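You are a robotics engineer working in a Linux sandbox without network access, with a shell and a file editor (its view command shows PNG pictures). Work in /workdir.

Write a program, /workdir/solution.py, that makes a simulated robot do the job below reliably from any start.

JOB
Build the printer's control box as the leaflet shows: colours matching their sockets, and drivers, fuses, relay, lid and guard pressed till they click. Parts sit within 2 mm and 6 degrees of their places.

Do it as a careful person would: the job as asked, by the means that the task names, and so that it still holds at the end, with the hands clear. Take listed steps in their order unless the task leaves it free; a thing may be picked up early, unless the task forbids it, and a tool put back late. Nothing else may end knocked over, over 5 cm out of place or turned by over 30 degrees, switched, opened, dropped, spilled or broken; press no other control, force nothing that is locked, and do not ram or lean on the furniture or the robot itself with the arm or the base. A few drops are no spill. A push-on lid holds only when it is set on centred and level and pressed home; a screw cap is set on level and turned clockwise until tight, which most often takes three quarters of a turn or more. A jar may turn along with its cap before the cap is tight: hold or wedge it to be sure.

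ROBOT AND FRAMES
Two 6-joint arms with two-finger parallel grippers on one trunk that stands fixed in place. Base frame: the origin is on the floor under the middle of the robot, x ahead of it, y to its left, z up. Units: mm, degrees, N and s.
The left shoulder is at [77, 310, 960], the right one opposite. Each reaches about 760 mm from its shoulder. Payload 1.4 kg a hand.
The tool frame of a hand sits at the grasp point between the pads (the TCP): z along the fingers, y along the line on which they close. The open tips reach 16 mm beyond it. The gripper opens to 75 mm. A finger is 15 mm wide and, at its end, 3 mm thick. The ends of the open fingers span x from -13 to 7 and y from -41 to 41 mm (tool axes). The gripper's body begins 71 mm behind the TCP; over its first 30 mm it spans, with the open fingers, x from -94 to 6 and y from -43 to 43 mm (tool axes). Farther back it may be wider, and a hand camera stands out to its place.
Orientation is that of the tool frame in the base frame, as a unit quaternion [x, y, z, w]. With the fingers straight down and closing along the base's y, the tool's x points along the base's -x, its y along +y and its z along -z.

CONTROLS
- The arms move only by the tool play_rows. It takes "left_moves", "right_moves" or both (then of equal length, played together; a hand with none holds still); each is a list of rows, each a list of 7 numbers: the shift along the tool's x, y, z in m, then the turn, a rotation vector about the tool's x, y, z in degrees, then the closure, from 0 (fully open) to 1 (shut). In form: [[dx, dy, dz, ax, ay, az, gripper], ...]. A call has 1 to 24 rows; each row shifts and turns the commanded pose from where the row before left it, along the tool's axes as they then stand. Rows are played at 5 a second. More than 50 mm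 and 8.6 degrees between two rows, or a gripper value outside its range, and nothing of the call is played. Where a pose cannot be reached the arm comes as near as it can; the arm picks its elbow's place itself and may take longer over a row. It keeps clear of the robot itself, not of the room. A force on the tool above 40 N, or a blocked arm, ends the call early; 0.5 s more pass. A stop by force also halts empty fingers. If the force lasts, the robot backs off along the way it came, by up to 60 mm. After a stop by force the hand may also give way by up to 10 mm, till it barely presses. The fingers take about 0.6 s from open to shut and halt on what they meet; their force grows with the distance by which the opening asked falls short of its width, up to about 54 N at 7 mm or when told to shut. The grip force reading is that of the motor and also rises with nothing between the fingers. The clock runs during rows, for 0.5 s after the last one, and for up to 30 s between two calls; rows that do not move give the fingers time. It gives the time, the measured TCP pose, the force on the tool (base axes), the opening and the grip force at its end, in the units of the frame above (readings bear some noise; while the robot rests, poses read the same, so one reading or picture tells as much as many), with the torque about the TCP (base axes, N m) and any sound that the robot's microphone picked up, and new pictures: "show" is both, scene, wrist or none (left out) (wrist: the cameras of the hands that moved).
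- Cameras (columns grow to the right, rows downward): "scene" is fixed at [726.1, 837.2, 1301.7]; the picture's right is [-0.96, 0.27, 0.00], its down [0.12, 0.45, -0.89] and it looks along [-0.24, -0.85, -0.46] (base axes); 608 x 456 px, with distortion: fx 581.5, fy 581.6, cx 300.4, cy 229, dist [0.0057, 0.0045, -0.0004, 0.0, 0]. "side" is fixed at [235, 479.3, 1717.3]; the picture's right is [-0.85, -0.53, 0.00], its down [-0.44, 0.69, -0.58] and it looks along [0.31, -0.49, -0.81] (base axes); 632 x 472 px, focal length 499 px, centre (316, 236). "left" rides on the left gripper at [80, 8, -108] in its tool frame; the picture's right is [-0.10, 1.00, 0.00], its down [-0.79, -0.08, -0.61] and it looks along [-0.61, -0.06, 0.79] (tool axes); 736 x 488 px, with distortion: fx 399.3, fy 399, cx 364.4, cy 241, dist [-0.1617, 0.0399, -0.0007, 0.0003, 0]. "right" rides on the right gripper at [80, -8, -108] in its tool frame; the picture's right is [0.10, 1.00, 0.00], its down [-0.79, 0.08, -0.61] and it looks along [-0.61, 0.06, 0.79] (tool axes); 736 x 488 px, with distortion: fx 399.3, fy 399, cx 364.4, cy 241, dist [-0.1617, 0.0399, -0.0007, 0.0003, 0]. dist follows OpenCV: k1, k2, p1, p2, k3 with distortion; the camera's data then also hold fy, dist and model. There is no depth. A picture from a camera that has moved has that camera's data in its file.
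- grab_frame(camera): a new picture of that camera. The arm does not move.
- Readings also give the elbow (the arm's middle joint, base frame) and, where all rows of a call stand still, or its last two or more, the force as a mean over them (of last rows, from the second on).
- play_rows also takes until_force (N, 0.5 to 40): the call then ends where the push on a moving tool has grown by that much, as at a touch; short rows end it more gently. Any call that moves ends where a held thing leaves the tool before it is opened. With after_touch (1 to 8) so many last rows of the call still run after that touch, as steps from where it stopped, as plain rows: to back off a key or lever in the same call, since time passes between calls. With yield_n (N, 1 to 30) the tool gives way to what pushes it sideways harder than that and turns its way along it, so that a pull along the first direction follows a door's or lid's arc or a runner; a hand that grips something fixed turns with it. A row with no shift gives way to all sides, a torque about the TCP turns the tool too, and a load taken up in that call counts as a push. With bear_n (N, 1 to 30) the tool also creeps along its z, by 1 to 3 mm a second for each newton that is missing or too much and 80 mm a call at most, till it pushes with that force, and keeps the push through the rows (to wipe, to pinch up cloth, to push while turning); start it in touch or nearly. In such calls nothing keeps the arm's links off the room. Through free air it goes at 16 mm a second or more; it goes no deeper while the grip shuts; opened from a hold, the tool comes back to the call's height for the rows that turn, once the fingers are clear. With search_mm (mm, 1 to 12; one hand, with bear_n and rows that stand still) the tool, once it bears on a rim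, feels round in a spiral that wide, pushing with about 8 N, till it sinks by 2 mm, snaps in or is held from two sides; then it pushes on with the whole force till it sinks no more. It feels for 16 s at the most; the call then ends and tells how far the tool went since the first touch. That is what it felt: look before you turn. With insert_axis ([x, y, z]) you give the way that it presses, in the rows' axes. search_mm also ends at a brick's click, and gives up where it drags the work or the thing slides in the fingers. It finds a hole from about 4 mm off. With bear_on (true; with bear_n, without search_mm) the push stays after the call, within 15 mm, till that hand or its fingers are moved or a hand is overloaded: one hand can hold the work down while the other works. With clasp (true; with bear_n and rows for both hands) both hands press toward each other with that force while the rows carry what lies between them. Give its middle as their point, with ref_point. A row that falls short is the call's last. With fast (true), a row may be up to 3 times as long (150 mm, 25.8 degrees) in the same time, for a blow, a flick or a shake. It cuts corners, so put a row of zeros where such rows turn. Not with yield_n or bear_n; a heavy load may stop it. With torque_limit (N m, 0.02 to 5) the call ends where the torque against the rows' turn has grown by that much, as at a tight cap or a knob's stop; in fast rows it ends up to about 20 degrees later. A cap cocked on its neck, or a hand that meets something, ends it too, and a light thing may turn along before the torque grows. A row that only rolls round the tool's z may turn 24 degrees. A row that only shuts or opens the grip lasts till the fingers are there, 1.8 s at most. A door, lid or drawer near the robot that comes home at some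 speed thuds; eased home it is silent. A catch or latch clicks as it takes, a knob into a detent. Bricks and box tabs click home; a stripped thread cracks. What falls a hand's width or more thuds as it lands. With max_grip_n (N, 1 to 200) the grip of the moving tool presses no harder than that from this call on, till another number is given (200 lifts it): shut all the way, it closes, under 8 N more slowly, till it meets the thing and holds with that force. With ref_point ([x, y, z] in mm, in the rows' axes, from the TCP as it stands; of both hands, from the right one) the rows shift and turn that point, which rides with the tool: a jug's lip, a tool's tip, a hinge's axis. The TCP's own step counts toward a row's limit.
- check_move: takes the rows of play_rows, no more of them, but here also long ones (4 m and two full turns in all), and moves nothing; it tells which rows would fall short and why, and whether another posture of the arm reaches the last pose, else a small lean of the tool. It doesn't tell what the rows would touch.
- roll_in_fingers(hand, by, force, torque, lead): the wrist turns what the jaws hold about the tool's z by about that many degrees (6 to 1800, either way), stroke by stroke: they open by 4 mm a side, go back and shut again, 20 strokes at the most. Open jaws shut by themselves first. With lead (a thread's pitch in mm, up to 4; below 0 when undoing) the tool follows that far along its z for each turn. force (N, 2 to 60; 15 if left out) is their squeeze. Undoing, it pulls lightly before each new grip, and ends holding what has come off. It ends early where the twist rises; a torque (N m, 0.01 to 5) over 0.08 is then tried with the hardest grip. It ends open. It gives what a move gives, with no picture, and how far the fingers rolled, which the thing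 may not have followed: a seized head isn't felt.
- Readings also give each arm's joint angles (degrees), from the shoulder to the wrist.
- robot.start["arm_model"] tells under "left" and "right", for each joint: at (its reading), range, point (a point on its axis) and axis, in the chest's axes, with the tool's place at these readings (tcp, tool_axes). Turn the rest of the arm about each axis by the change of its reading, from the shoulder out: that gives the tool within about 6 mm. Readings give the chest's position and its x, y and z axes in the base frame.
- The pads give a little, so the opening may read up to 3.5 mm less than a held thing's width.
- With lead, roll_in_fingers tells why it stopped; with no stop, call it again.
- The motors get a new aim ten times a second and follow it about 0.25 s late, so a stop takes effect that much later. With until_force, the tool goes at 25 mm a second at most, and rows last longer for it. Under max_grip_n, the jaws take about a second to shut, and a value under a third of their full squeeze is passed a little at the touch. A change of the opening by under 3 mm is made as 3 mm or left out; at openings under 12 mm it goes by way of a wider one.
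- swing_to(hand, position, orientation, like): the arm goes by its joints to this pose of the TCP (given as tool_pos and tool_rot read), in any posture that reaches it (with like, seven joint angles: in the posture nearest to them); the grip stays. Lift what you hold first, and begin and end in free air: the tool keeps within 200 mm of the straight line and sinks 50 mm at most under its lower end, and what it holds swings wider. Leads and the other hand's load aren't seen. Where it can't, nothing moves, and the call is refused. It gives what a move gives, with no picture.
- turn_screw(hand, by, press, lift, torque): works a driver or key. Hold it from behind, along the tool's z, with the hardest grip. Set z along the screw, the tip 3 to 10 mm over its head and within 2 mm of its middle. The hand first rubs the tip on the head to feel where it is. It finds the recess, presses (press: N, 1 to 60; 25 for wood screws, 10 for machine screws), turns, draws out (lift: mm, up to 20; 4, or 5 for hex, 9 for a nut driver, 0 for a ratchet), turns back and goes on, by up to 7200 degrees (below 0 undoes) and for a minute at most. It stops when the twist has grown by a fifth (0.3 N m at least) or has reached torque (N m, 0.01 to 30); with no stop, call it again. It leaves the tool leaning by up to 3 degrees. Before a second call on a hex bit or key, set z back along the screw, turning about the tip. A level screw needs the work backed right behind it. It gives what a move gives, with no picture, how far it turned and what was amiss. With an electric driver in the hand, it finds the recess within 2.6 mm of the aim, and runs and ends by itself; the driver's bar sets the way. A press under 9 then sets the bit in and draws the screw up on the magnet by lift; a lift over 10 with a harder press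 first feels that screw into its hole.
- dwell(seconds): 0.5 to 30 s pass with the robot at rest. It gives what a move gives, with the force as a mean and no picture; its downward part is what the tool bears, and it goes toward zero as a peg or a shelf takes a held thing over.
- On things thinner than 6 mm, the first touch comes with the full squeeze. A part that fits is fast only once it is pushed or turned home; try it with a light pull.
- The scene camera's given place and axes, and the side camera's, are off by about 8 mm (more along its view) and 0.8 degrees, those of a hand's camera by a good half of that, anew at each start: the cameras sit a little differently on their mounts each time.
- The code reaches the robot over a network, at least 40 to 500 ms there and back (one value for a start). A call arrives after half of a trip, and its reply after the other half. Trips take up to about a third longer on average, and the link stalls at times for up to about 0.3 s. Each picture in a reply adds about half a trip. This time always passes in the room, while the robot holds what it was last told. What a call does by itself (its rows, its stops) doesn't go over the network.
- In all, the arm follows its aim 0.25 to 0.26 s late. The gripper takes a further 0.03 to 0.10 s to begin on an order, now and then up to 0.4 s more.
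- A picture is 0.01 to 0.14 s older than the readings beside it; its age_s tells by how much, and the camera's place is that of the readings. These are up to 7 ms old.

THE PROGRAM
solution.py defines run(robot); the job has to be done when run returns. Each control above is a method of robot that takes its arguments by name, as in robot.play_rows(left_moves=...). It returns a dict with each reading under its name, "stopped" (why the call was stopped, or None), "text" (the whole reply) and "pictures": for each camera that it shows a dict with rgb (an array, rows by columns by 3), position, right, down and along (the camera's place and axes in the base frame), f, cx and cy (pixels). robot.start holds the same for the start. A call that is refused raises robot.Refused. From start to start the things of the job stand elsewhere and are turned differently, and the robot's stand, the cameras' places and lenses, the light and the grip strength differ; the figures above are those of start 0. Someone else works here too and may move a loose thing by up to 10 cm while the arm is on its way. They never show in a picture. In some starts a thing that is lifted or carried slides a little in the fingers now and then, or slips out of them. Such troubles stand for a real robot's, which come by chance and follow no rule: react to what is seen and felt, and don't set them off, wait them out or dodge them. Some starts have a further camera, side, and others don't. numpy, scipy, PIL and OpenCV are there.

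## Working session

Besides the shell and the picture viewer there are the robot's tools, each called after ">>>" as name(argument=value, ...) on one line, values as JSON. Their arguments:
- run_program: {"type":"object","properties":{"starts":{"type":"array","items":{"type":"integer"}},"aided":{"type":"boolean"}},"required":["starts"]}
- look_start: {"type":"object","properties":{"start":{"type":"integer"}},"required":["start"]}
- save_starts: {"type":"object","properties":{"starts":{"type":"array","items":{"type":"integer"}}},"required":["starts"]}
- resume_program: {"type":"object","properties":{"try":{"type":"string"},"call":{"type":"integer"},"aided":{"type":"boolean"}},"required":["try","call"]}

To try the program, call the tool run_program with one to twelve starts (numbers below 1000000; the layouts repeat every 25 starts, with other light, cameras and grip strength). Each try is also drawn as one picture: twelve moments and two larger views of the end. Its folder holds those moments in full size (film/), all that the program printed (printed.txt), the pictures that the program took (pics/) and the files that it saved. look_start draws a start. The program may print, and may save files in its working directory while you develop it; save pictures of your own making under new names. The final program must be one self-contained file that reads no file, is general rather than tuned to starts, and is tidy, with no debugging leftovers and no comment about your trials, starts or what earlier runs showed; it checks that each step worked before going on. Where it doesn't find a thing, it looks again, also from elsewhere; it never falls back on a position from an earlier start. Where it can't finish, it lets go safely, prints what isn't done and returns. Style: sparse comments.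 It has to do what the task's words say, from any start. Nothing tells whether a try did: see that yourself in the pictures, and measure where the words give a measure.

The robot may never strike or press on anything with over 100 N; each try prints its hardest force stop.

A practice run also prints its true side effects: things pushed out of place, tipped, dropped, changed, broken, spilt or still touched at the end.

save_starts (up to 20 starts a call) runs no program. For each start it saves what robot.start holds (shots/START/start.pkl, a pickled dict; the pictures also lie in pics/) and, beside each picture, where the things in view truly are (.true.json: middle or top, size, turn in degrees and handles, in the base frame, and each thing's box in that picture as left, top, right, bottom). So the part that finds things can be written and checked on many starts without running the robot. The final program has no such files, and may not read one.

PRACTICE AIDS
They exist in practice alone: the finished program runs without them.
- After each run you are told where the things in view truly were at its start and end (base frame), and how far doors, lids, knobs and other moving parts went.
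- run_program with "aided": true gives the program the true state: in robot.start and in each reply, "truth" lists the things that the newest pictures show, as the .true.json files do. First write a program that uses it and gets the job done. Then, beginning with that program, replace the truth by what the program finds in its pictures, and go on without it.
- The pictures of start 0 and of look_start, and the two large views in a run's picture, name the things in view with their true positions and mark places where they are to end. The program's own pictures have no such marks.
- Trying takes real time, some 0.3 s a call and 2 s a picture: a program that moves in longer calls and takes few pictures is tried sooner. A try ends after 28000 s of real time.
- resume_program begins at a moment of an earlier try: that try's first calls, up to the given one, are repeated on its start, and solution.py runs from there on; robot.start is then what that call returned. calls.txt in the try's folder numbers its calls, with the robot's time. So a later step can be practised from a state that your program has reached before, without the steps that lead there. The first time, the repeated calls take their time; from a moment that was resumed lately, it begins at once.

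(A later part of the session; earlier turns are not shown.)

>>> run_program(starts=[260,261,262,264,266,268,272,273,277,280,281,282])

```text
start 260: the program ran to its end; ended at 1061 s after 393 calls; force stops 0; side effects: none; picture: runs/069_start260/film.png
truly, at the start (base frame, mm): controller case middle [485.0, -49.0, 761.0], turned 7.0 degrees; main board middle [456.0, 143.0, 765.0], turned -89.0 degrees; case fan middle [433.0, -363.0, 759.0], turned 46.0 degrees; stepper driver middle [419.0, 283.0, 765.0], turned -89.0 degrees; stepper driver middle [420.0, 241.0, 765.0], turned -89.0 degrees; stepper driver middle [484.0, 284.0, 765.0], turned -89.0 degrees; stepper driver middle [485.0, 242.0, 765.0], turned -89.0 degrees; blade fuse middle [418.0, 330.0, 764.0], turned -89.0 degrees; blade fuse middle [483.0, 331.0, 764.0], turned -89.0 degrees; relay middle [591.0, -366.0, 758.0], turned 159.0 degrees; case lid middle [424.0, -235.0, 781.0], turned 103.0 degrees; fan guard middle [515.0, -350.0, 758.0], turned 149.0 degrees; lid tray middle [451.0, -325.0, 754.0], turned -89.0 degrees; red lead middle [483.0, -570.0, 752.0]; green lead middle [483.0, -638.0, 752.0]; red plug middle [574.0, -553.0, 755.0], turned 1.0 degrees
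truly, at the end (base frame, mm): controller case middle [390.0, -27.0, 761.0], turned -90.0 degrees; main board middle [390.0, -28.0, 772.0], turned -90.0 degrees; case fan middle [390.0, -27.0, 811.0], turned 90.0 degrees; stepper driver middle [411.0, -40.0, 776.0], turned -90.0 degrees; stepper driver middle [411.0, -64.0, 776.0], turned -90.0 degrees; stepper driver middle [411.0, -16.0, 776.0], turned -90.0 degrees; stepper driver middle [411.0, 8.0, 776.0], turned -90.0 degrees; blade fuse middle [370.0, 11.0, 774.0], turned -90.0 degrees; blade fuse middle [371.0, -7.0, 774.0], turned -91.0 degrees; relay middle [370.0, -59.0, 776.0], turned 89.0 degrees; case lid middle [390.0, -27.0, 795.0], turned 90.0 degrees; fan guard middle [390.0, -27.0, 821.0], turned -90.0 degrees; lid tray middle [451.0, -325.0, 754.0], turned -89.0 degrees; board tray middle [450.0, 221.0, 755.0], turned -89.0 degrees; red lead middle [483.0, -570.0, 752.0]; green lead middle [483.0, -638.0, 752.0]
truly, parts that move: brass insert slides from 0 (shut) to 3 (open) mm: 0 at the start, 0 to 0 on the way, 0 at the end; test fan turns from 0 (shut) to 360 (open) degrees: 0 at the start, 0 to 0 on the way, 0 at the end
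The control box is built.

start 261: the program ran to its end; ended at 976 s after 418 calls; force stops 0; side effects: none; picture: runs/069_start261/film.png
truly, at the start (base frame, mm): controller case middle [457.0, 36.0, 761.0], turned -151.0 degrees; main board middle [466.0, 247.0, 765.0], turned -94.0 degrees; case fan middle [450.0, -318.0, 759.0], turned -32.0 degrees; stepper driver middle [442.0, 389.0, 765.0], turned -94.0 degrees; stepper driver middle [439.0, 348.0, 765.0], turned -94.0 degrees; stepper driver middle [507.0, 384.0, 765.0], turned -94.0 degrees; stepper driver middle [503.0, 343.0, 765.0], turned -94.0 degrees; blade fuse middle [445.0, 437.0, 764.0], turned -94.0 degrees; blade fuse middle [510.0, 432.0, 764.0], turned -94.0 degrees; relay middle [546.0, -375.0, 762.0], turned 132.0 degrees; case lid middle [433.0, -141.0, 781.0], turned -41.0 degrees; fan guard middle [512.0, -272.0, 758.0], turned -87.0 degrees; board tray middle [467.0, 325.0, 755.0], turned -94.0 degrees; red lead middle [483.0, -470.0, 752.0]; green lead middle [483.0, -538.0, 752.0]; lid tray middle [470.0, -237.0, 754.0], turned -87.0 degrees
truly, at the end (base frame, mm): controller case middle [410.0, 35.0, 761.0], turned -89.0 degrees; main board middle [410.0, 35.0, 772.0], turned -89.0 degrees; case fan middle [410.0, 35.0, 811.0], turned 1.0 degrees; stepper driver middle [431.0, 71.0, 776.0], turned -89.0 degrees; stepper driver middle [431.0, 23.0, 776.0], turned -89.0 degrees; stepper driver middle [431.0, 47.0, 776.0], turned -89.0 degrees; stepper driver middle [432.0, -1.0, 776.0], turned -89.0 degrees; blade fuse middle [390.0, 73.0, 774.0], turned -89.0 degrees; blade fuse middle [390.0, 55.0, 774.0], turned -89.0 degrees; relay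 middle [391.0, 3.0, 776.0], turned -90.0 degrees; case lid middle [410.0, 35.0, 795.0], turned -89.0 degrees; fan guard middle [410.0, 35.0, 821.0], turned 0.0 degrees; red lead middle [483.0, -470.0, 752.0]; board tray middle [467.0, 325.0, 755.0], turned -94.0 degrees; green lead middle [483.0, -538.0, 752.0]; lid tray middle [470.0, -237.0, 754.0], turned -87.0 degrees
truly, parts that move: brass insert slides from 0 (shut) to 3 (open) mm: 0 at the start, 0 to 0 on the way, 0 at the end
The control box is built.

start 262: the program ran to its end; ended at 1065 s after 384 calls; force stops 0; side effects: none; picture: runs/069_start262/film.png
truly, at the start (base frame, mm): controller case middle [526.0, -32.0, 761.0], turned 159.0 degrees; main board middle [412.0, 206.0, 765.0], turned -96.0 degrees; case fan middle [435.0, -322.0, 759.0], turned -110.0 degrees; stepper driver middle [390.0, 348.0, 765.0], turned -96.0 degrees; stepper driver middle [386.0, 307.0, 765.0], turned -96.0 degrees; stepper driver middle [455.0, 342.0, 765.0], turned -96.0 degrees; stepper driver middle [451.0, 300.0, 765.0], turned -96.0 degrees; blade fuse middle [395.0, 396.0, 764.0], turned -96.0 degrees; blade fuse middle [460.0, 390.0, 764.0], turned -96.0 degrees; relay middle [472.0, -422.0, 762.0], turned -6.0 degrees; case lid middle [417.0, -209.0, 781.0], turned -88.0 degrees; fan guard middle [396.0, -421.0, 758.0], turned -169.0 degrees; board tray middle [414.0, 284.0, 755.0], turned -96.0 degrees; lid tray middle [416.0, -287.0, 754.0], turned -88.0 degrees; brass insert middle [580.0, 340.0, 772.0], slid to 0.0 (shut 0.0, open 3.0); sensor block middle [580.0, 340.0, 761.0], turned -82.0 degrees
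truly, at the end (base frame, mm): controller case middle [366.0, 41.0, 761.0], turned -96.0 degrees; main board middle [366.0, 41.0, 772.0], turned -96.0 degrees; case fan middle [366.0, 41.0, 811.0], turned 173.0 degrees; stepper driver middle [385.0, 27.0, 776.0], turned -96.0 degrees; stepper driver middle [382.0, 3.0, 776.0], turned -96.0 degrees; stepper driver middle [391.0, 75.0, 776.0], turned -96.0 degrees; stepper driver middle [388.0, 51.0, 777.0], turned -96.0 degrees; blade fuse middle [350.0, 81.0, 774.0], turned -96.0 degrees; blade fuse middle [348.0, 63.0, 774.0], turned -96.0 degrees; relay middle [342.0, 12.0, 776.0], turned -96.0 degrees; case lid middle [366.0, 41.0, 795.0], turned -97.0 degrees; fan guard middle [366.0, 41.0, 821.0], turned -97.0 degrees; lid tray middle [416.0, -287.0, 754.0], turned -88.0 degrees; board tray middle [414.0, 284.0, 755.0], turned -95.0 degrees; red lead middle [433.0, -520.0, 752.0]; green lead middle [433.0, -588.0, 752.0]
truly, parts that move: brass insert slides from 0 (shut) to 3 (open) mm: 0 at the start, 0 to 0 on the way, 0 at the end; cell charger test button slides from 0 (shut) to 3 (open) mm: -0 at the start, -0 to -0 on the way, -0 at the end
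Again with the red fuse: the red fuse is not where it was.
The control box is built.

start 264: the program ran to its end; ended at 1026 s after 392 calls; force stops 0; side effects: none; picture: runs/069_start264/film.png
truly, at the start (base frame, mm): controller case middle [418.0, -34.0, 761.0], turned 155.0 degrees; main board middle [425.0, 158.0, 765.0], turned -83.0 degrees; case fan middle [388.0, -439.0, 759.0], turned -101.0 degrees; stepper driver middle [374.0, 293.0, 765.0], turned -83.0 degrees; stepper driver middle [379.0, 251.0, 765.0], turned -83.0 degrees; stepper driver middle [438.0, 300.0, 765.0], turned -83.0 degrees; stepper driver middle [443.0, 259.0, 765.0], turned -83.0 degrees; blade fuse middle [368.0, 340.0, 764.0], turned -83.0 degrees; blade fuse middle [433.0, 348.0, 764.0], turned -83.0 degrees; relay middle [550.0, -520.0, 761.0], turned -97.0 degrees; case lid middle [435.0, -232.0, 781.0], turned -159.0 degrees; fan guard middle [396.0, -348.0, 758.0], turned 124.0 degrees; board tray middle [411.0, 235.0, 755.0], turned -83.0 degrees; lid tray middle [415.0, -327.0, 754.0], turned -88.0 degrees; brass insert middle [580.0, 290.0, 772.0], slid to 0.0 (shut 0.0, open 3.0); sensor block middle [580.0, 290.0, 761.0], turned -82.0 degrees
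truly, at the end (base frame, mm): controller case middle [355.0, -17.0, 761.0], turned -89.0 degrees; main board middle [355.0, -17.0, 772.0], turned -89.0 degrees; case fan middle [355.0, -17.0, 811.0], turned 1.0 degrees; stepper driver middle [377.0, -53.0, 776.0], turned -90.0 degrees; stepper driver middle [377.0, -29.0, 776.0], turned -89.0 degrees; stepper driver middle [376.0, -4.0, 776.0], turned -90.0 degrees; stepper driver middle [376.0, 20.0, 776.0], turned -90.0 degrees; blade fuse middle [335.0, 21.0, 774.0], turned -90.0 degrees; blade fuse middle [335.0, 3.0, 774.0], turned -90.0 degrees; relay middle [336.0, -49.0, 776.0], turned -89.0 degrees; case lid middle [355.0, -17.0, 795.0], turned -89.0 degrees; fan guard middle [355.0, -17.0, 821.0], turned -179.0 degrees; lid tray middle [415.0, -327.0, 754.0], turned -88.0 degrees; board tray middle [411.0, 235.0, 755.0], turned -83.0 degrees; red lead middle [433.0, -570.0, 752.0]; green lead middle [433.0, -638.0, 752.0]
truly, parts that move: brass insert slides from 0 (shut) to 3 (open) mm: 0 at the start, 0 to 0 on the way, 0 at the end; cell charger test button slides from 0 (shut) to 3 (open) mm: -0 at the start, -0 to -0 on the way, -0 at the end
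Again with the relay: the relay is not where it was.
Again with the fan: the fan is not where it was.
The control box is built.

start 266: the program ran to its end; ended at 1115 s after 491 calls; force stops 1, the hardest at 40 N; side effects: none; picture: runs/069_start266/film.png
truly, at the start (base frame, mm): controller case middle [531.0, -108.0, 761.0], turned 86.0 degrees; main board middle [509.0, 107.0, 765.0], turned -89.0 degrees; case fan middle [474.0, -432.0, 759.0], turned -90.0 degrees; stepper driver middle [471.0, 246.0, 765.0], turned -89.0 degrees; stepper driver middle [472.0, 204.0, 765.0], turned -89.0 degrees; stepper driver middle [536.0, 247.0, 765.0], turned -89.0 degrees; stepper driver middle [537.0, 205.0, 765.0], turned -89.0 degrees; blade fuse middle [470.0, 294.0, 764.0], turned -89.0 degrees; blade fuse middle [535.0, 295.0, 764.0], turned -89.0 degrees; relay middle [520.0, -408.0, 762.0], turned 55.0 degrees; case lid middle [519.0, -316.0, 781.0], turned -90.0 degrees; fan guard middle [459.0, -501.0, 758.0], turned -148.0 degrees; lid tray middle [514.0, -394.0, 754.0], turned -90.0 degrees; board tray middle [502.0, 185.0, 755.0], turned -89.0 degrees
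truly, at the end (base frame, mm): controller case middle [451.0, -60.0, 761.0], turned -91.0 degrees; main board middle [451.0, -60.0, 772.0], turned -91.0 degrees; case fan middle [451.0, -60.0, 811.0], turned -1.0 degrees; stepper driver middle [473.0, -72.0, 776.0], turned -91.0 degrees; stepper driver middle [472.0, -48.0, 776.0], turned -91.0 degrees; stepper driver middle [472.0, -96.0, 776.0], turned -91.0 degrees; stepper driver middle [473.0, -24.0, 776.0], turned -91.0 degrees; blade fuse middle [432.0, -22.0, 774.0], turned -90.0 degrees; blade fuse middle [431.0, -40.0, 774.0], turned -90.0 degrees; relay middle [431.0, -92.0, 776.0], turned -91.0 degrees; case lid middle [451.0, -60.0, 795.0], turned -91.0 degrees; fan guard middle [451.0, -60.0, 821.0], turned -91.0 degrees; lid tray middle [514.0, -394.0, 754.0], turned -90.0 degrees; board tray middle [502.0, 185.0, 755.0], turned -89.0 degrees; red lead middle [533.0, -620.0, 752.0]; battery cell middle [660.0, 390.0, 759.0], turned 0.0 degrees
truly, parts that move: brass insert slides from 0 (shut) to 3 (open) mm: 0 at the start, 0 to 0 on the way, 0 at the end; test fan turns from 0 (shut) to 360 (open) degrees: 0 at the start, 0 to 0 on the way, 0 at the end
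The control box is built.

start 268: the program ran to its end; ended at 1001 s after 378 calls; force stops 0; side effects: none; picture: runs/069_start268/film.png
truly, at the start (base frame, mm): controller case middle [600.0, -7.0, 761.0], turned -13.0 degrees; main board middle [532.0, 196.0, 765.0], turned -87.0 degrees; case fan middle [501.0, -399.0, 759.0], turned 105.0 degrees; stepper driver middle [490.0, 334.0, 765.0], turned -87.0 degrees; stepper driver middle [492.0, 292.0, 765.0], turned -87.0 degrees; stepper driver middle [555.0, 337.0, 765.0], turned -87.0 degrees; stepper driver middle [557.0, 295.0, 765.0], turned -87.0 degrees; blade fuse middle [488.0, 382.0, 764.0], turned -87.0 degrees; blade fuse middle [552.0, 385.0, 764.0], turned -87.0 degrees; relay middle [595.0, -464.0, 758.0], turned 117.0 degrees; case lid middle [527.0, -170.0, 781.0], turned 171.0 degrees; fan guard middle [543.0, -321.0, 758.0], turned 72.0 degrees; red lead middle [533.0, -520.0, 752.0]; green lead middle [533.0, -588.0, 752.0]; lid tray middle [524.0, -262.0, 754.0], turned -90.0 degrees; blue lead middle [533.0, -656.0, 752.0]
truly, at the end (base frame, mm): controller case middle [466.0, 29.0, 761.0], turned -90.0 degrees; main board middle [465.0, 29.0, 772.0], turned -90.0 degrees; case fan middle [465.0, 29.0, 811.0], turned 180.0 degrees; stepper driver middle [486.0, 65.0, 776.0], turned -91.0 degrees; stepper driver middle [487.0, 41.0, 776.0], turned -90.0 degrees; stepper driver middle [486.0, 17.0, 776.0], turned -90.0 degrees; stepper driver middle [486.0, -7.0, 776.0], turned -90.0 degrees; blade fuse middle [446.0, 67.0, 774.0], turned -91.0 degrees; blade fuse middle [446.0, 49.0, 774.0], turned -90.0 degrees; relay middle [445.0, -3.0,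 776.0], turned 90.0 degrees; case lid middle [466.0, 29.0, 795.0], turned 90.0 degrees; fan guard middle [466.0, 29.0, 821.0], turned 90.0 degrees; lid tray middle [524.0, -262.0, 754.0], turned -90.0 degrees; board tray middle [523.0, 274.0, 755.0], turned -87.0 degrees; red lead middle [533.0, -520.0, 752.0]; green lead middle [533.0, -588.0, 752.0]
truly, parts that move: brass insert slides from 0 (shut) to 3 (open) mm: 0 at the start, 0 to 0 on the way, 0 at the end
The control box is built.

start 272: the program ran to its end; ended at 1068 s after 431 calls; force stops 0; side effects: none; picture: runs/069_start272/film.png
truly, at the start (base frame, mm): controller case middle [623.0, 58.0, 761.0], turned 72.0 degrees; main board middle [501.0, 260.0, 765.0], turned -89.0 degrees; case fan middle [461.0, -336.0, 759.0], turned 78.0 degrees; stepper driver middle [465.0, 400.0, 765.0], turned -89.0 degrees; stepper driver middle [465.0, 358.0, 765.0], turned -89.0 degrees; stepper driver middle [530.0, 400.0, 765.0], turned -89.0 degrees; stepper driver middle [530.0, 358.0, 765.0], turned -89.0 degrees; blade fuse middle [464.0, 447.0, 764.0], turned -89.0 degrees; blade fuse middle [529.0, 448.0, 764.0], turned -89.0 degrees; relay middle [496.0, -391.0, 758.0], turned -177.0 degrees; case lid middle [525.0, -214.0, 781.0], turned 7.0 degrees; fan guard middle [556.0, -322.0, 758.0], turned 52.0 degrees; red lead middle [533.0, -470.0, 752.0]; green lead middle [533.0, -538.0, 752.0]; board tray middle [495.0, 338.0, 755.0], turned -89.0 degrees; blue lead middle [533.0, -606.0, 752.0]
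truly, at the end (base frame, mm): controller case middle [445.0, 29.0, 761.0], turned -91.0 degrees; main board middle [445.0, 29.0, 772.0], turned -91.0 degrees; case fan middle [445.0, 29.0, 811.0], turned -1.0 degrees; stepper driver middle [466.0, 65.0, 776.0], turned -91.0 degrees; stepper driver middle [466.0, 41.0, 776.0], turned -91.0 degrees; stepper driver middle [466.0, -7.0, 776.0], turned -91.0 degrees; stepper driver middle [466.0, 17.0, 776.0], turned -91.0 degrees; blade fuse middle [425.0, 68.0, 774.0], turned -91.0 degrees; blade fuse middle [425.0, 50.0, 774.0], turned -90.0 degrees; relay middle [425.0, -2.0, 776.0], turned 90.0 degrees; case lid middle [445.0, 29.0, 795.0], turned -91.0 degrees; fan guard middle [445.0, 29.0, 821.0], turned -1.0 degrees; board tray middle [495.0, 338.0, 755.0], turned -89.0 degrees; red lead middle [533.0, -470.0, 752.0]; green lead middle [533.0, -538.0, 752.0]; lid tray middle [518.0, -215.0, 754.0], turned -90.0 degrees
truly, parts that move: brass insert slides from 0 (shut) to 3 (open) mm: 0 at the start, 0 to 0 on the way, 0 at the end
The control box is built.

start 273: the program ran to its end; ended at 958 s after 399 calls; force stops 0; side effects: none; picture: runs/069_start273/film.png
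truly, at the start (base frame, mm): controller case middle [546.0, -96.0, 761.0], turned -15.0 degrees; main board middle [450.0, 106.0, 765.0], turned -91.0 degrees; case fan middle [414.0, -445.0, 759.0], turned -132.0 degrees; stepper driver middle [418.0, 247.0, 765.0], turned -91.0 degrees; stepper driver middle [418.0, 205.0, 765.0], turned -91.0 degrees; stepper driver middle [483.0, 245.0, 765.0], turned -91.0 degrees; stepper driver middle [483.0, 203.0, 765.0], turned -91.0 degrees; blade fuse middle [420.0, 294.0, 764.0], turned -91.0 degrees; blade fuse middle [485.0, 293.0, 764.0], turned -91.0 degrees; relay middle [585.0, -549.0, 758.0], turned 55.0 degrees; case lid middle [473.0, -287.0, 781.0], turned -90.0 degrees; fan guard middle [514.0, -425.0, 758.0], turned -85.0 degrees; lid tray middle [468.0, -365.0, 754.0], turned -90.0 degrees; board tray middle [447.0, 184.0, 755.0], turned -91.0 degrees; battery cell middle [610.0, 390.0, 759.0], turned 0.0 degrees; battery cell middle [620.0, 425.0, 759.0], turned 0.0 degrees
truly, at the end (base frame, mm): controller case middle [397.0, -57.0, 761.0], turned -89.0 degrees; main board middle [397.0, -57.0, 772.0], turned -89.0 degrees; case fan middle [397.0, -57.0, 811.0], turned -89.0 degrees; stepper driver middle [419.0, -92.0, 776.0], turned -89.0 degrees; stepper driver middle [418.0, -68.0, 776.0], turned -89.0 degrees; stepper driver middle [418.0, -44.0, 777.0], turned -89.0 degrees; stepper driver middle [418.0, -20.0, 776.0], turned -89.0 degrees; blade fuse middle [377.0, -19.0, 774.0], turned -89.0 degrees; blade fuse middle [377.0, -37.0, 774.0], turned -89.0 degrees; relay middle [379.0, -89.0, 776.0], turned 91.0 degrees; case lid middle [397.0, -57.0, 795.0], turned -90.0 degrees; fan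 guard middle [397.0, -57.0, 821.0], turned 0.0 degrees; lid tray middle [468.0, -365.0, 754.0], turned -90.0 degrees; board tray middle [447.0, 184.0, 755.0], turned -91.0 degrees; red lead middle [483.0, -620.0, 752.0]; battery cell middle [610.0, 390.0, 759.0], turned 0.0 degrees
truly, parts that move: brass insert slides from 0 (shut) to 3 (open) mm: 0 at the start, 0 to 0 on the way, 0 at the end
The control box is built.

start 277: the program ran to its end; ended at 1146 s after 435 calls; force stops 0; side effects: none; picture: runs/069_start277/film.png
truly, at the start (base frame, mm): controller case middle [567.0, 1.0, 761.0], turned -83.0 degrees; main board middle [518.0, 208.0, 765.0], turned -88.0 degrees; case fan middle [478.0, -303.0, 759.0], turned -90.0 degrees; stepper driver middle [478.0, 347.0, 765.0], turned -88.0 degrees; stepper driver middle [480.0, 305.0, 765.0], turned -88.0 degrees; stepper driver middle [543.0, 349.0, 765.0], turned -88.0 degrees; stepper driver middle [545.0, 307.0, 765.0], turned -88.0 degrees; blade fuse middle [476.0, 394.0, 764.0], turned -88.0 degrees; blade fuse middle [541.0, 397.0, 764.0], turned -88.0 degrees; relay middle [542.0, -440.0, 758.0], turned 168.0 degrees; case lid middle [556.0, -204.0, 781.0], turned -95.0 degrees; fan guard middle [489.0, -368.0, 758.0], turned 8.0 degrees; lid tray middle [518.0, -265.0, 754.0], turned -90.0 degrees; board tray middle [510.0, 286.0, 755.0], turned -88.0 degrees
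truly, at the end (base frame, mm): controller case middle [455.0, 34.0, 761.0], turned -89.0 degrees; main board middle [455.0, 35.0, 772.0], turned -89.0 degrees; case fan middle [455.0, 34.0, 811.0], turned -89.0 degrees; stepper driver middle [475.0, 47.0, 776.0], turned -89.0 degrees; stepper driver middle [475.0, 71.0, 776.0], turned -89.0 degrees; stepper driver middle [476.0, -1.0, 776.0], turned -89.0 degrees; stepper driver middle [476.0, 23.0, 776.0], turned -89.0 degrees; blade fuse middle [434.0, 72.0, 774.0], turned -89.0 degrees; blade fuse middle [435.0, 54.0, 774.0], turned -89.0 degrees; relay middle [435.0, 2.0, 776.0], turned -89.0 degrees; case lid middle [455.0, 34.0, 795.0], turned -89.0 degrees; fan guard middle [455.0, 34.0, 821.0], turned 1.0 degrees; lid tray middle [518.0, -265.0, 754.0], turned -90.0 degrees; board tray middle [510.0, 286.0, 755.0], turned -88.0 degrees; red lead middle [533.0, -520.0, 752.0]; green lead middle [533.0, -588.0, 752.0]
truly, parts that move: brass insert slides from 0 (shut) to 3 (open) mm: 0 at the start, 0 to 0 on the way, 0 at the end
Again with the relay: the right arm was stopped: stopped in row 7 (right hand): the held thing left the tool; the commanded pose is now the measured one.
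Again with the lid: the lid is not where it was.
The control box is built.

start 280: the program ran to its end; ended at 1090 s after 392 calls; force stops 0; side effects: none; picture: runs/069_start280/film.png
truly, at the start (base frame, mm): controller case middle [404.0, 60.0, 761.0], turned 55.0 degrees; main board middle [422.0, 254.0, 765.0], turned -85.0 degrees; case fan middle [386.0, -328.0, 759.0], turned -93.0 degrees; stepper driver middle [375.0, 390.0, 765.0], turned -85.0 degrees; stepper driver middle [378.0, 349.0, 765.0], turned -85.0 degrees; stepper driver middle [439.0, 396.0, 765.0], turned -85.0 degrees; stepper driver middle [443.0, 355.0, 765.0], turned -85.0 degrees; blade fuse middle [370.0, 438.0, 764.0], turned -85.0 degrees; blade fuse middle [435.0, 444.0, 764.0], turned -85.0 degrees; relay middle [457.0, -401.0, 758.0], turned -171.0 degrees; case lid middle [377.0, -192.0, 781.0], turned -60.0 degrees; fan guard middle [450.0, -328.0, 758.0], turned -68.0 degrees; board tray middle [410.0, 331.0, 755.0], turned -85.0 degrees; lid tray middle [405.0, -209.0, 754.0], turned -89.0 degrees; brass insert middle [580.0, 390.0, 772.0], slid to 0.0 (shut 0.0, open 3.0); sensor block middle [580.0, 390.0, 761.0], turned -82.0 degrees
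truly, at the end (base frame, mm): controller case middle [357.0, 38.0, 761.0], turned -99.0 degrees; main board middle [357.0, 38.0, 772.0], turned -99.0 degrees; case fan middle [357.0, 38.0, 811.0], turned -99.0 degrees; stepper driver middle [375.0, 23.0, 776.0], turned -99.0 degrees; stepper driver middle [372.0, -1.0, 776.0], turned -99.0 degrees; stepper driver middle [379.0, 46.0, 776.0], turned -100.0 degrees; stepper driver middle [383.0, 70.0, 776.0], turned -99.0 degrees; blade fuse middle [343.0, 79.0, 774.0], turned -99.0 degrees; blade fuse middle [341.0, 61.0, 774.0], turned -99.0 degrees; relay middle [332.0, 9.0, 776.0], turned -99.0 degrees; case lid middle [357.0, 38.0, 795.0], turned -99.0 degrees; fan guard middle [357.0, 38.0, 821.0], turned -99.0 degrees; board tray middle [410.0, 332.0, 755.0], turned -85.0 degrees; red lead middle [433.0, -470.0, 752.0]; green lead middle [433.0, -538.0, 752.0]; lid tray middle [405.0, -209.0, 754.0], turned -89.0 degrees
truly, parts that move: brass insert slides from 0 (shut) to 3 (open) mm: 0 at the start, 0 to 0 on the way, 0 at the end; test fan turns from 0 (shut) to 360 (open) degrees: 0 at the start, 0 to 0 on the way, 0 at the end
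The control box is built.

start 281: the program ran to its end; ended at 1119 s after 415 calls; force stops 0; side effects: none; picture: runs/069_start281/film.png
truly, at the start (base frame, mm): controller case middle [411.0, -39.0, 761.0], turned -89.0 degrees; main board middle [387.0, 133.0, 765.0], turned -88.0 degrees; case fan middle [334.0, -430.0, 759.0], turned 150.0 degrees; stepper driver middle [347.0, 271.0, 765.0], turned -88.0 degrees; stepper driver middle [348.0, 229.0, 765.0], turned -88.0 degrees; stepper driver middle [412.0, 274.0, 765.0], turned -88.0 degrees; stepper driver middle [413.0, 232.0, 765.0], turned -88.0 degrees; blade fuse middle [345.0, 319.0, 764.0], turned -88.0 degrees; blade fuse middle [410.0, 321.0, 764.0], turned -88.0 degrees; relay middle [483.0, -507.0, 758.0], turned 98.0 degrees; case lid middle [384.0, -217.0, 781.0], turned 33.0 degrees; fan guard middle [361.0, -335.0, 758.0], turned -51.0 degrees; lid tray middle [370.0, -301.0, 754.0], turned -86.0 degrees; board tray middle [379.0, 210.0, 755.0], turned -88.0 degrees; soldering iron middle [625.0, -290.0, 789.0], turned -90.0 degrees; soldering iron cord middle [606.0, -228.0, 756.0]
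truly, at the end (base frame, mm): controller case middle [316.0, -40.0, 761.0], turned -87.0 degrees; main board middle [316.0, -39.0, 772.0], turned -87.0 degrees; case fan middle [316.0, -40.0, 811.0], turned -177.0 degrees; stepper driver middle [339.0, -74.0, 776.0], turned -87.0 degrees; stepper driver middle [337.0, -50.0, 776.0], turned -87.0 degrees; stepper driver middle [336.0, -26.0, 776.0], turned -87.0 degrees; stepper driver middle [335.0, -2.0, 776.0], turned -87.0 degrees; blade fuse middle [294.0, -3.0, 774.0], turned -87.0 degrees; blade fuse middle [294.0, -21.0, 774.0], turned -87.0 degrees; relay middle [298.0, -72.0, 776.0], turned -87.0 degrees; case lid middle [316.0, -40.0, 795.0], turned 93.0 degrees; fan guard middle [316.0, -40.0, 821.0], turned 93.0 degrees; lid tray middle [370.0, -301.0, 754.0], turned -86.0 degrees; red lead middle [383.0, -570.0, 752.0]; board tray middle [379.0, 210.0, 755.0], turned -88.0 degrees; red plug middle [474.0, -553.0, 755.0], turned 1.0 degrees
truly, parts that move: brass insert slides from 0 (shut) to 3 (open) mm: 0 at the start, 0 to 0 on the way, 0 at the end; test fan turns from 0 (shut) to 360 (open) degrees: 0 at the start, 0 to 0 on the way, 0 at the end; cell charger test button slides from 0 (shut) to 3 (open) mm: -0 at the start, -0 to -0 on the way, -0 at the end
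Again with the relay: the relay is not where it was.
The control box is built.

start 282: the program ran to its end; ended at 982 s after 394 calls; force stops 0; side effects: none; picture: runs/069_start282/film.png
truly, at the start (base frame, mm): controller case middle [540.0, -40.0, 761.0], turned -167.0 degrees; main board middle [520.0, 143.0, 765.0], turned -97.0 degrees; case fan middle [481.0, -388.0, 759.0], turned 156.0 degrees; stepper driver middle [501.0, 286.0, 765.0], turned -97.0 degrees; stepper driver middle [497.0, 244.0, 765.0], turned -97.0 degrees; stepper driver middle [566.0, 279.0, 765.0], turned -97.0 degrees; stepper driver middle [561.0, 237.0, 765.0], turned -97.0 degrees; blade fuse middle [507.0, 333.0, 764.0], turned -97.0 degrees; blade fuse middle [572.0, 326.0, 764.0], turned -97.0 degrees; relay middle [470.0, -458.0, 762.0], turned 143.0 degrees; case lid middle [527.0, -242.0, 781.0], turned -93.0 degrees; fan guard middle [560.0, -405.0, 758.0], turned 143.0 degrees; lid tray middle [519.0, -320.0, 754.0], turned -93.0 degrees; board tray middle [524.0, 221.0, 755.0], turned -97.0 degrees; battery cell middle [660.0, 440.0, 759.0], turned 0.0 degrees
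truly, at the end (base frame, mm): controller case middle [466.0, -15.0, 761.0], turned -97.0 degrees; main board middle [467.0, -15.0, 772.0], turned -97.0 degrees; case fan middle [466.0, -15.0, 811.0], turned 83.0 degrees; stepper driver middle [489.0, -6.0, 776.0], turned -98.0 degrees; stepper driver middle [492.0, 18.0, 776.0], turned -98.0 degrees; stepper driver middle [483.0, -54.0, 776.0], turned -98.0 degrees; stepper driver middle [486.0, -30.0, 776.0], turned -97.0 degrees; blade fuse middle [452.0, 25.0, 774.0], turned -97.0 degrees; blade fuse middle [450.0, 7.0, 774.0], turned -98.0 degrees; relay middle [443.0, -44.0, 776.0], turned -98.0 degrees; case lid middle [466.0, -15.0, 795.0], turned -98.0 degrees; fan guard middle [466.0, -15.0, 821.0], turned 173.0 degrees; lid tray middle [519.0, -320.0, 754.0], turned -93.0 degrees; board tray middle [524.0, 221.0, 755.0], turned -97.0 degrees; red lead middle [533.0, -570.0, 752.0]; green lead middle [533.0, -638.0, 752.0]
truly, parts that move: brass insert slides from 0 (shut) to 3 (open) mm: 0 at the start, 0 to 0 on the way, 0 at the end; test fan turns from 0 (shut) to 360 (open) degrees: 0 at the start, 0 to 0 on the way, 0 at the end
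The control box is built.
```

```bash
cd /workdir && md5sum solution.py runs/069_start282/solution.py runs/068_start271/solution.py && for d in runs/068_* runs/069_*; do grep -H "Again\|Stopped\|Not done" $d/printed.txt | cut -c1-170; done; echo; grep -c "built" runs/068_*/printed.txt runs/069_*/printed.txt | awk -F: '{s+=$2} END {print s}'; grep -n "open(\|pickle\|imwrite\|imread\|truth\|\.save(\|np\.load\|import " solution.py; echo; grep -n "#" solution.py | cut -c1-170; python -m pyflakes solution.py 2>&1 | head
```

```text
50bbd95f48cb60c29fe277ab695f1028  solution.py
50bbd95f48cb60c29fe277ab695f1028  runs/069_start282/solution.py
50bbd95f48cb60c29fe277ab695f1028  runs/068_start271/solution.py
runs/068_start267/printed.txt:Again with the driver 2: the driver 2 is not where it was.
runs/068_start269/printed.txt:Again with the lid: the lid is not where it was.
runs/068_start269/printed.txt:Again with the guard: the right arm was stopped: stopped in row 9 (right hand): the held thing left the tool; the commanded pose is now the 
runs/068_start270/printed.txt:Again with the board: the left arm was stopped: stopped in row 12 (left hand): the held thing left the tool; the commanded pose is now the m
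runs/068_start274/printed.txt:Again with the relay: the relay is not where it was.
runs/068_start276/printed.txt:Again with the lid: the right arm was stopped: stopped in row 7 (right hand): the held thing left the tool; the commanded pose is now the me
runs/068_start278/printed.txt:Again with the board: the case is not where it was.
runs/068_start278/printed.txt:Again with the yellow fuse: the yellow fuse is not where it was.
runs/069_start262/printed.txt:Again with the red fuse: the red fuse is not where it was.
runs/069_start264/printed.txt:Again with the relay: the relay is not where it was.
runs/069_start264/printed.txt:Again with the fan: the fan is not where it was.
runs/069_start277/printed.txt:Again with the relay: the right arm was stopped: stopped in row 7 (right hand): the held thing left the tool; the commanded pose is now the 
runs/069_start277/printed.txt:Again with the lid: the lid is not where it was.
runs/069_start281/printed.txt:Again with the relay: the relay is not where it was.

24
7:import contextlib
8:import copy
9:import functools
10:import itertools
12:import cv2
13:import numpy as np
14:from scipy.spatial import ConvexHull
15:from scipy.spatial.transform import Rotation
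1303:GIVE = .12  # mm that an arm sinks by its readings, but not in truth, for a newton

18:# ---------------------------------------------------------------- geometry
176:# ---------------------------------------------------------------- edge models and pictures
409:    shift += .25 * (after - before) / (after + before + 10)  # blur in linear light widens what is bright
491:# ---------------------------------------------------------------- the parts, z up from their lowest point
499:HOLDER = (3.2, 11)  # half the width and length of a fuse's holder on the tray
613:# ---------------------------------------------------------------- where everything is
616:PINCH = np.array([-1., 0, 12])  # the spot between the pads that holds a part
877:# ---------------------------------------------------------------- moving a soft arm
1094:# ---------------------------------------------------------------- finding things
1298:# ---------------------------------------------------------------- the job
1303:GIVE = .12  # mm that an arm sinks by its readings, but not in truth, for a newton
1304:RELEASE = 6  # by how much the fingers open to leave a part
1363:        # A push outside the pegs tips the board till its corner meets the floor; the last two sockets lie that far out.
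1390:    # -- getting about
1432:    # -- searching
1500:    # -- planning
1632:    # -- handling
1653:        # Too wide a grip has caught a holder or a rim as well: the part is nearer to the camera than it seemed.
1667:        # The pads centre the part and set it square to themselves.
1759:                # A broad part hides its seat, so the first look is from beside it.
1881:        # The guard's faces look alike, but it clicks only the right way up.
1930:    # -- the whole job
python3.13: No module named pyflakes
```

View /workdir/runs/069_start277/film.png

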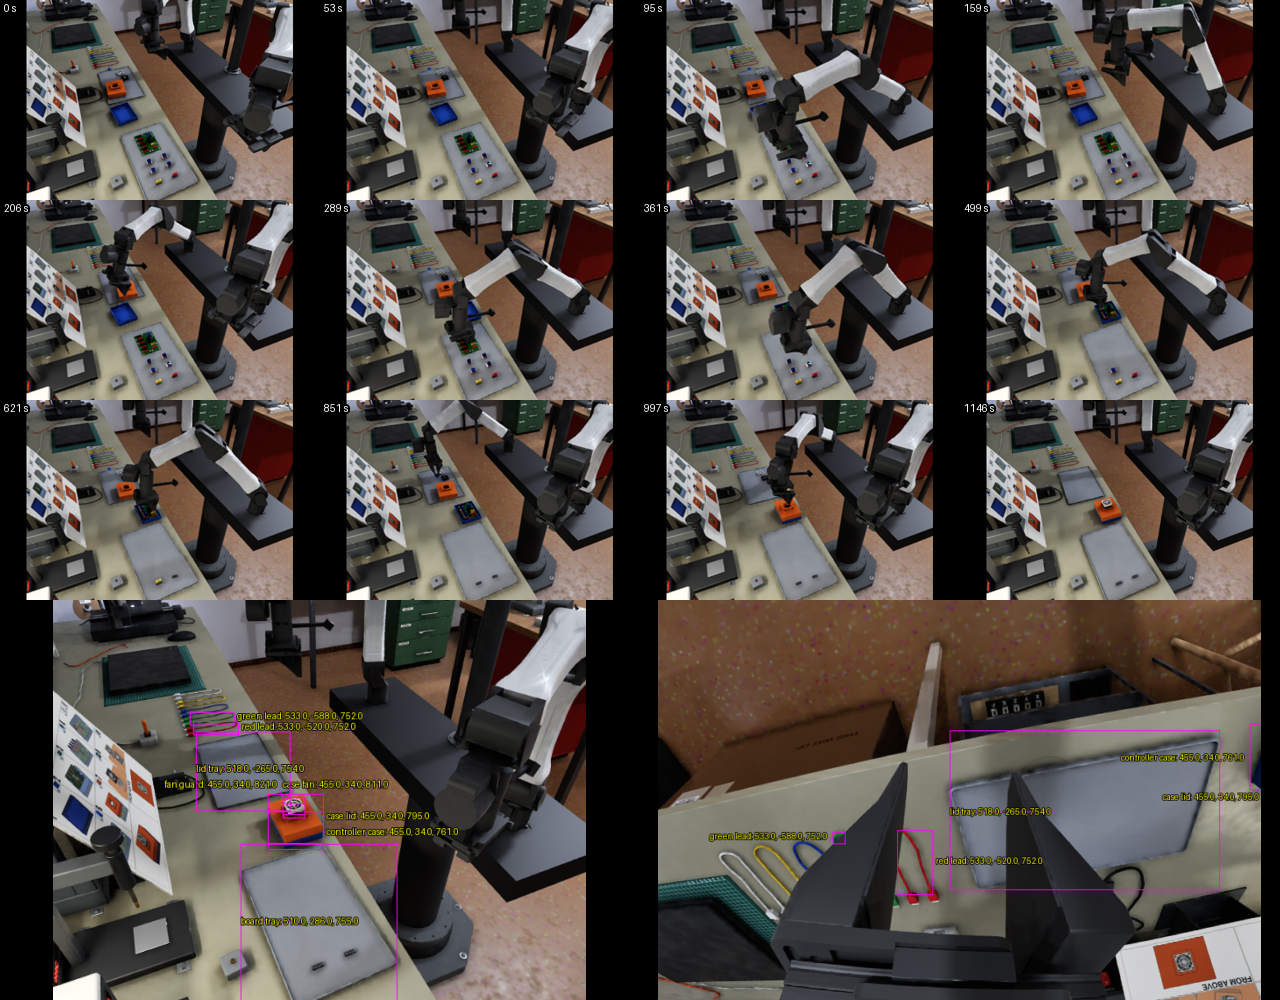

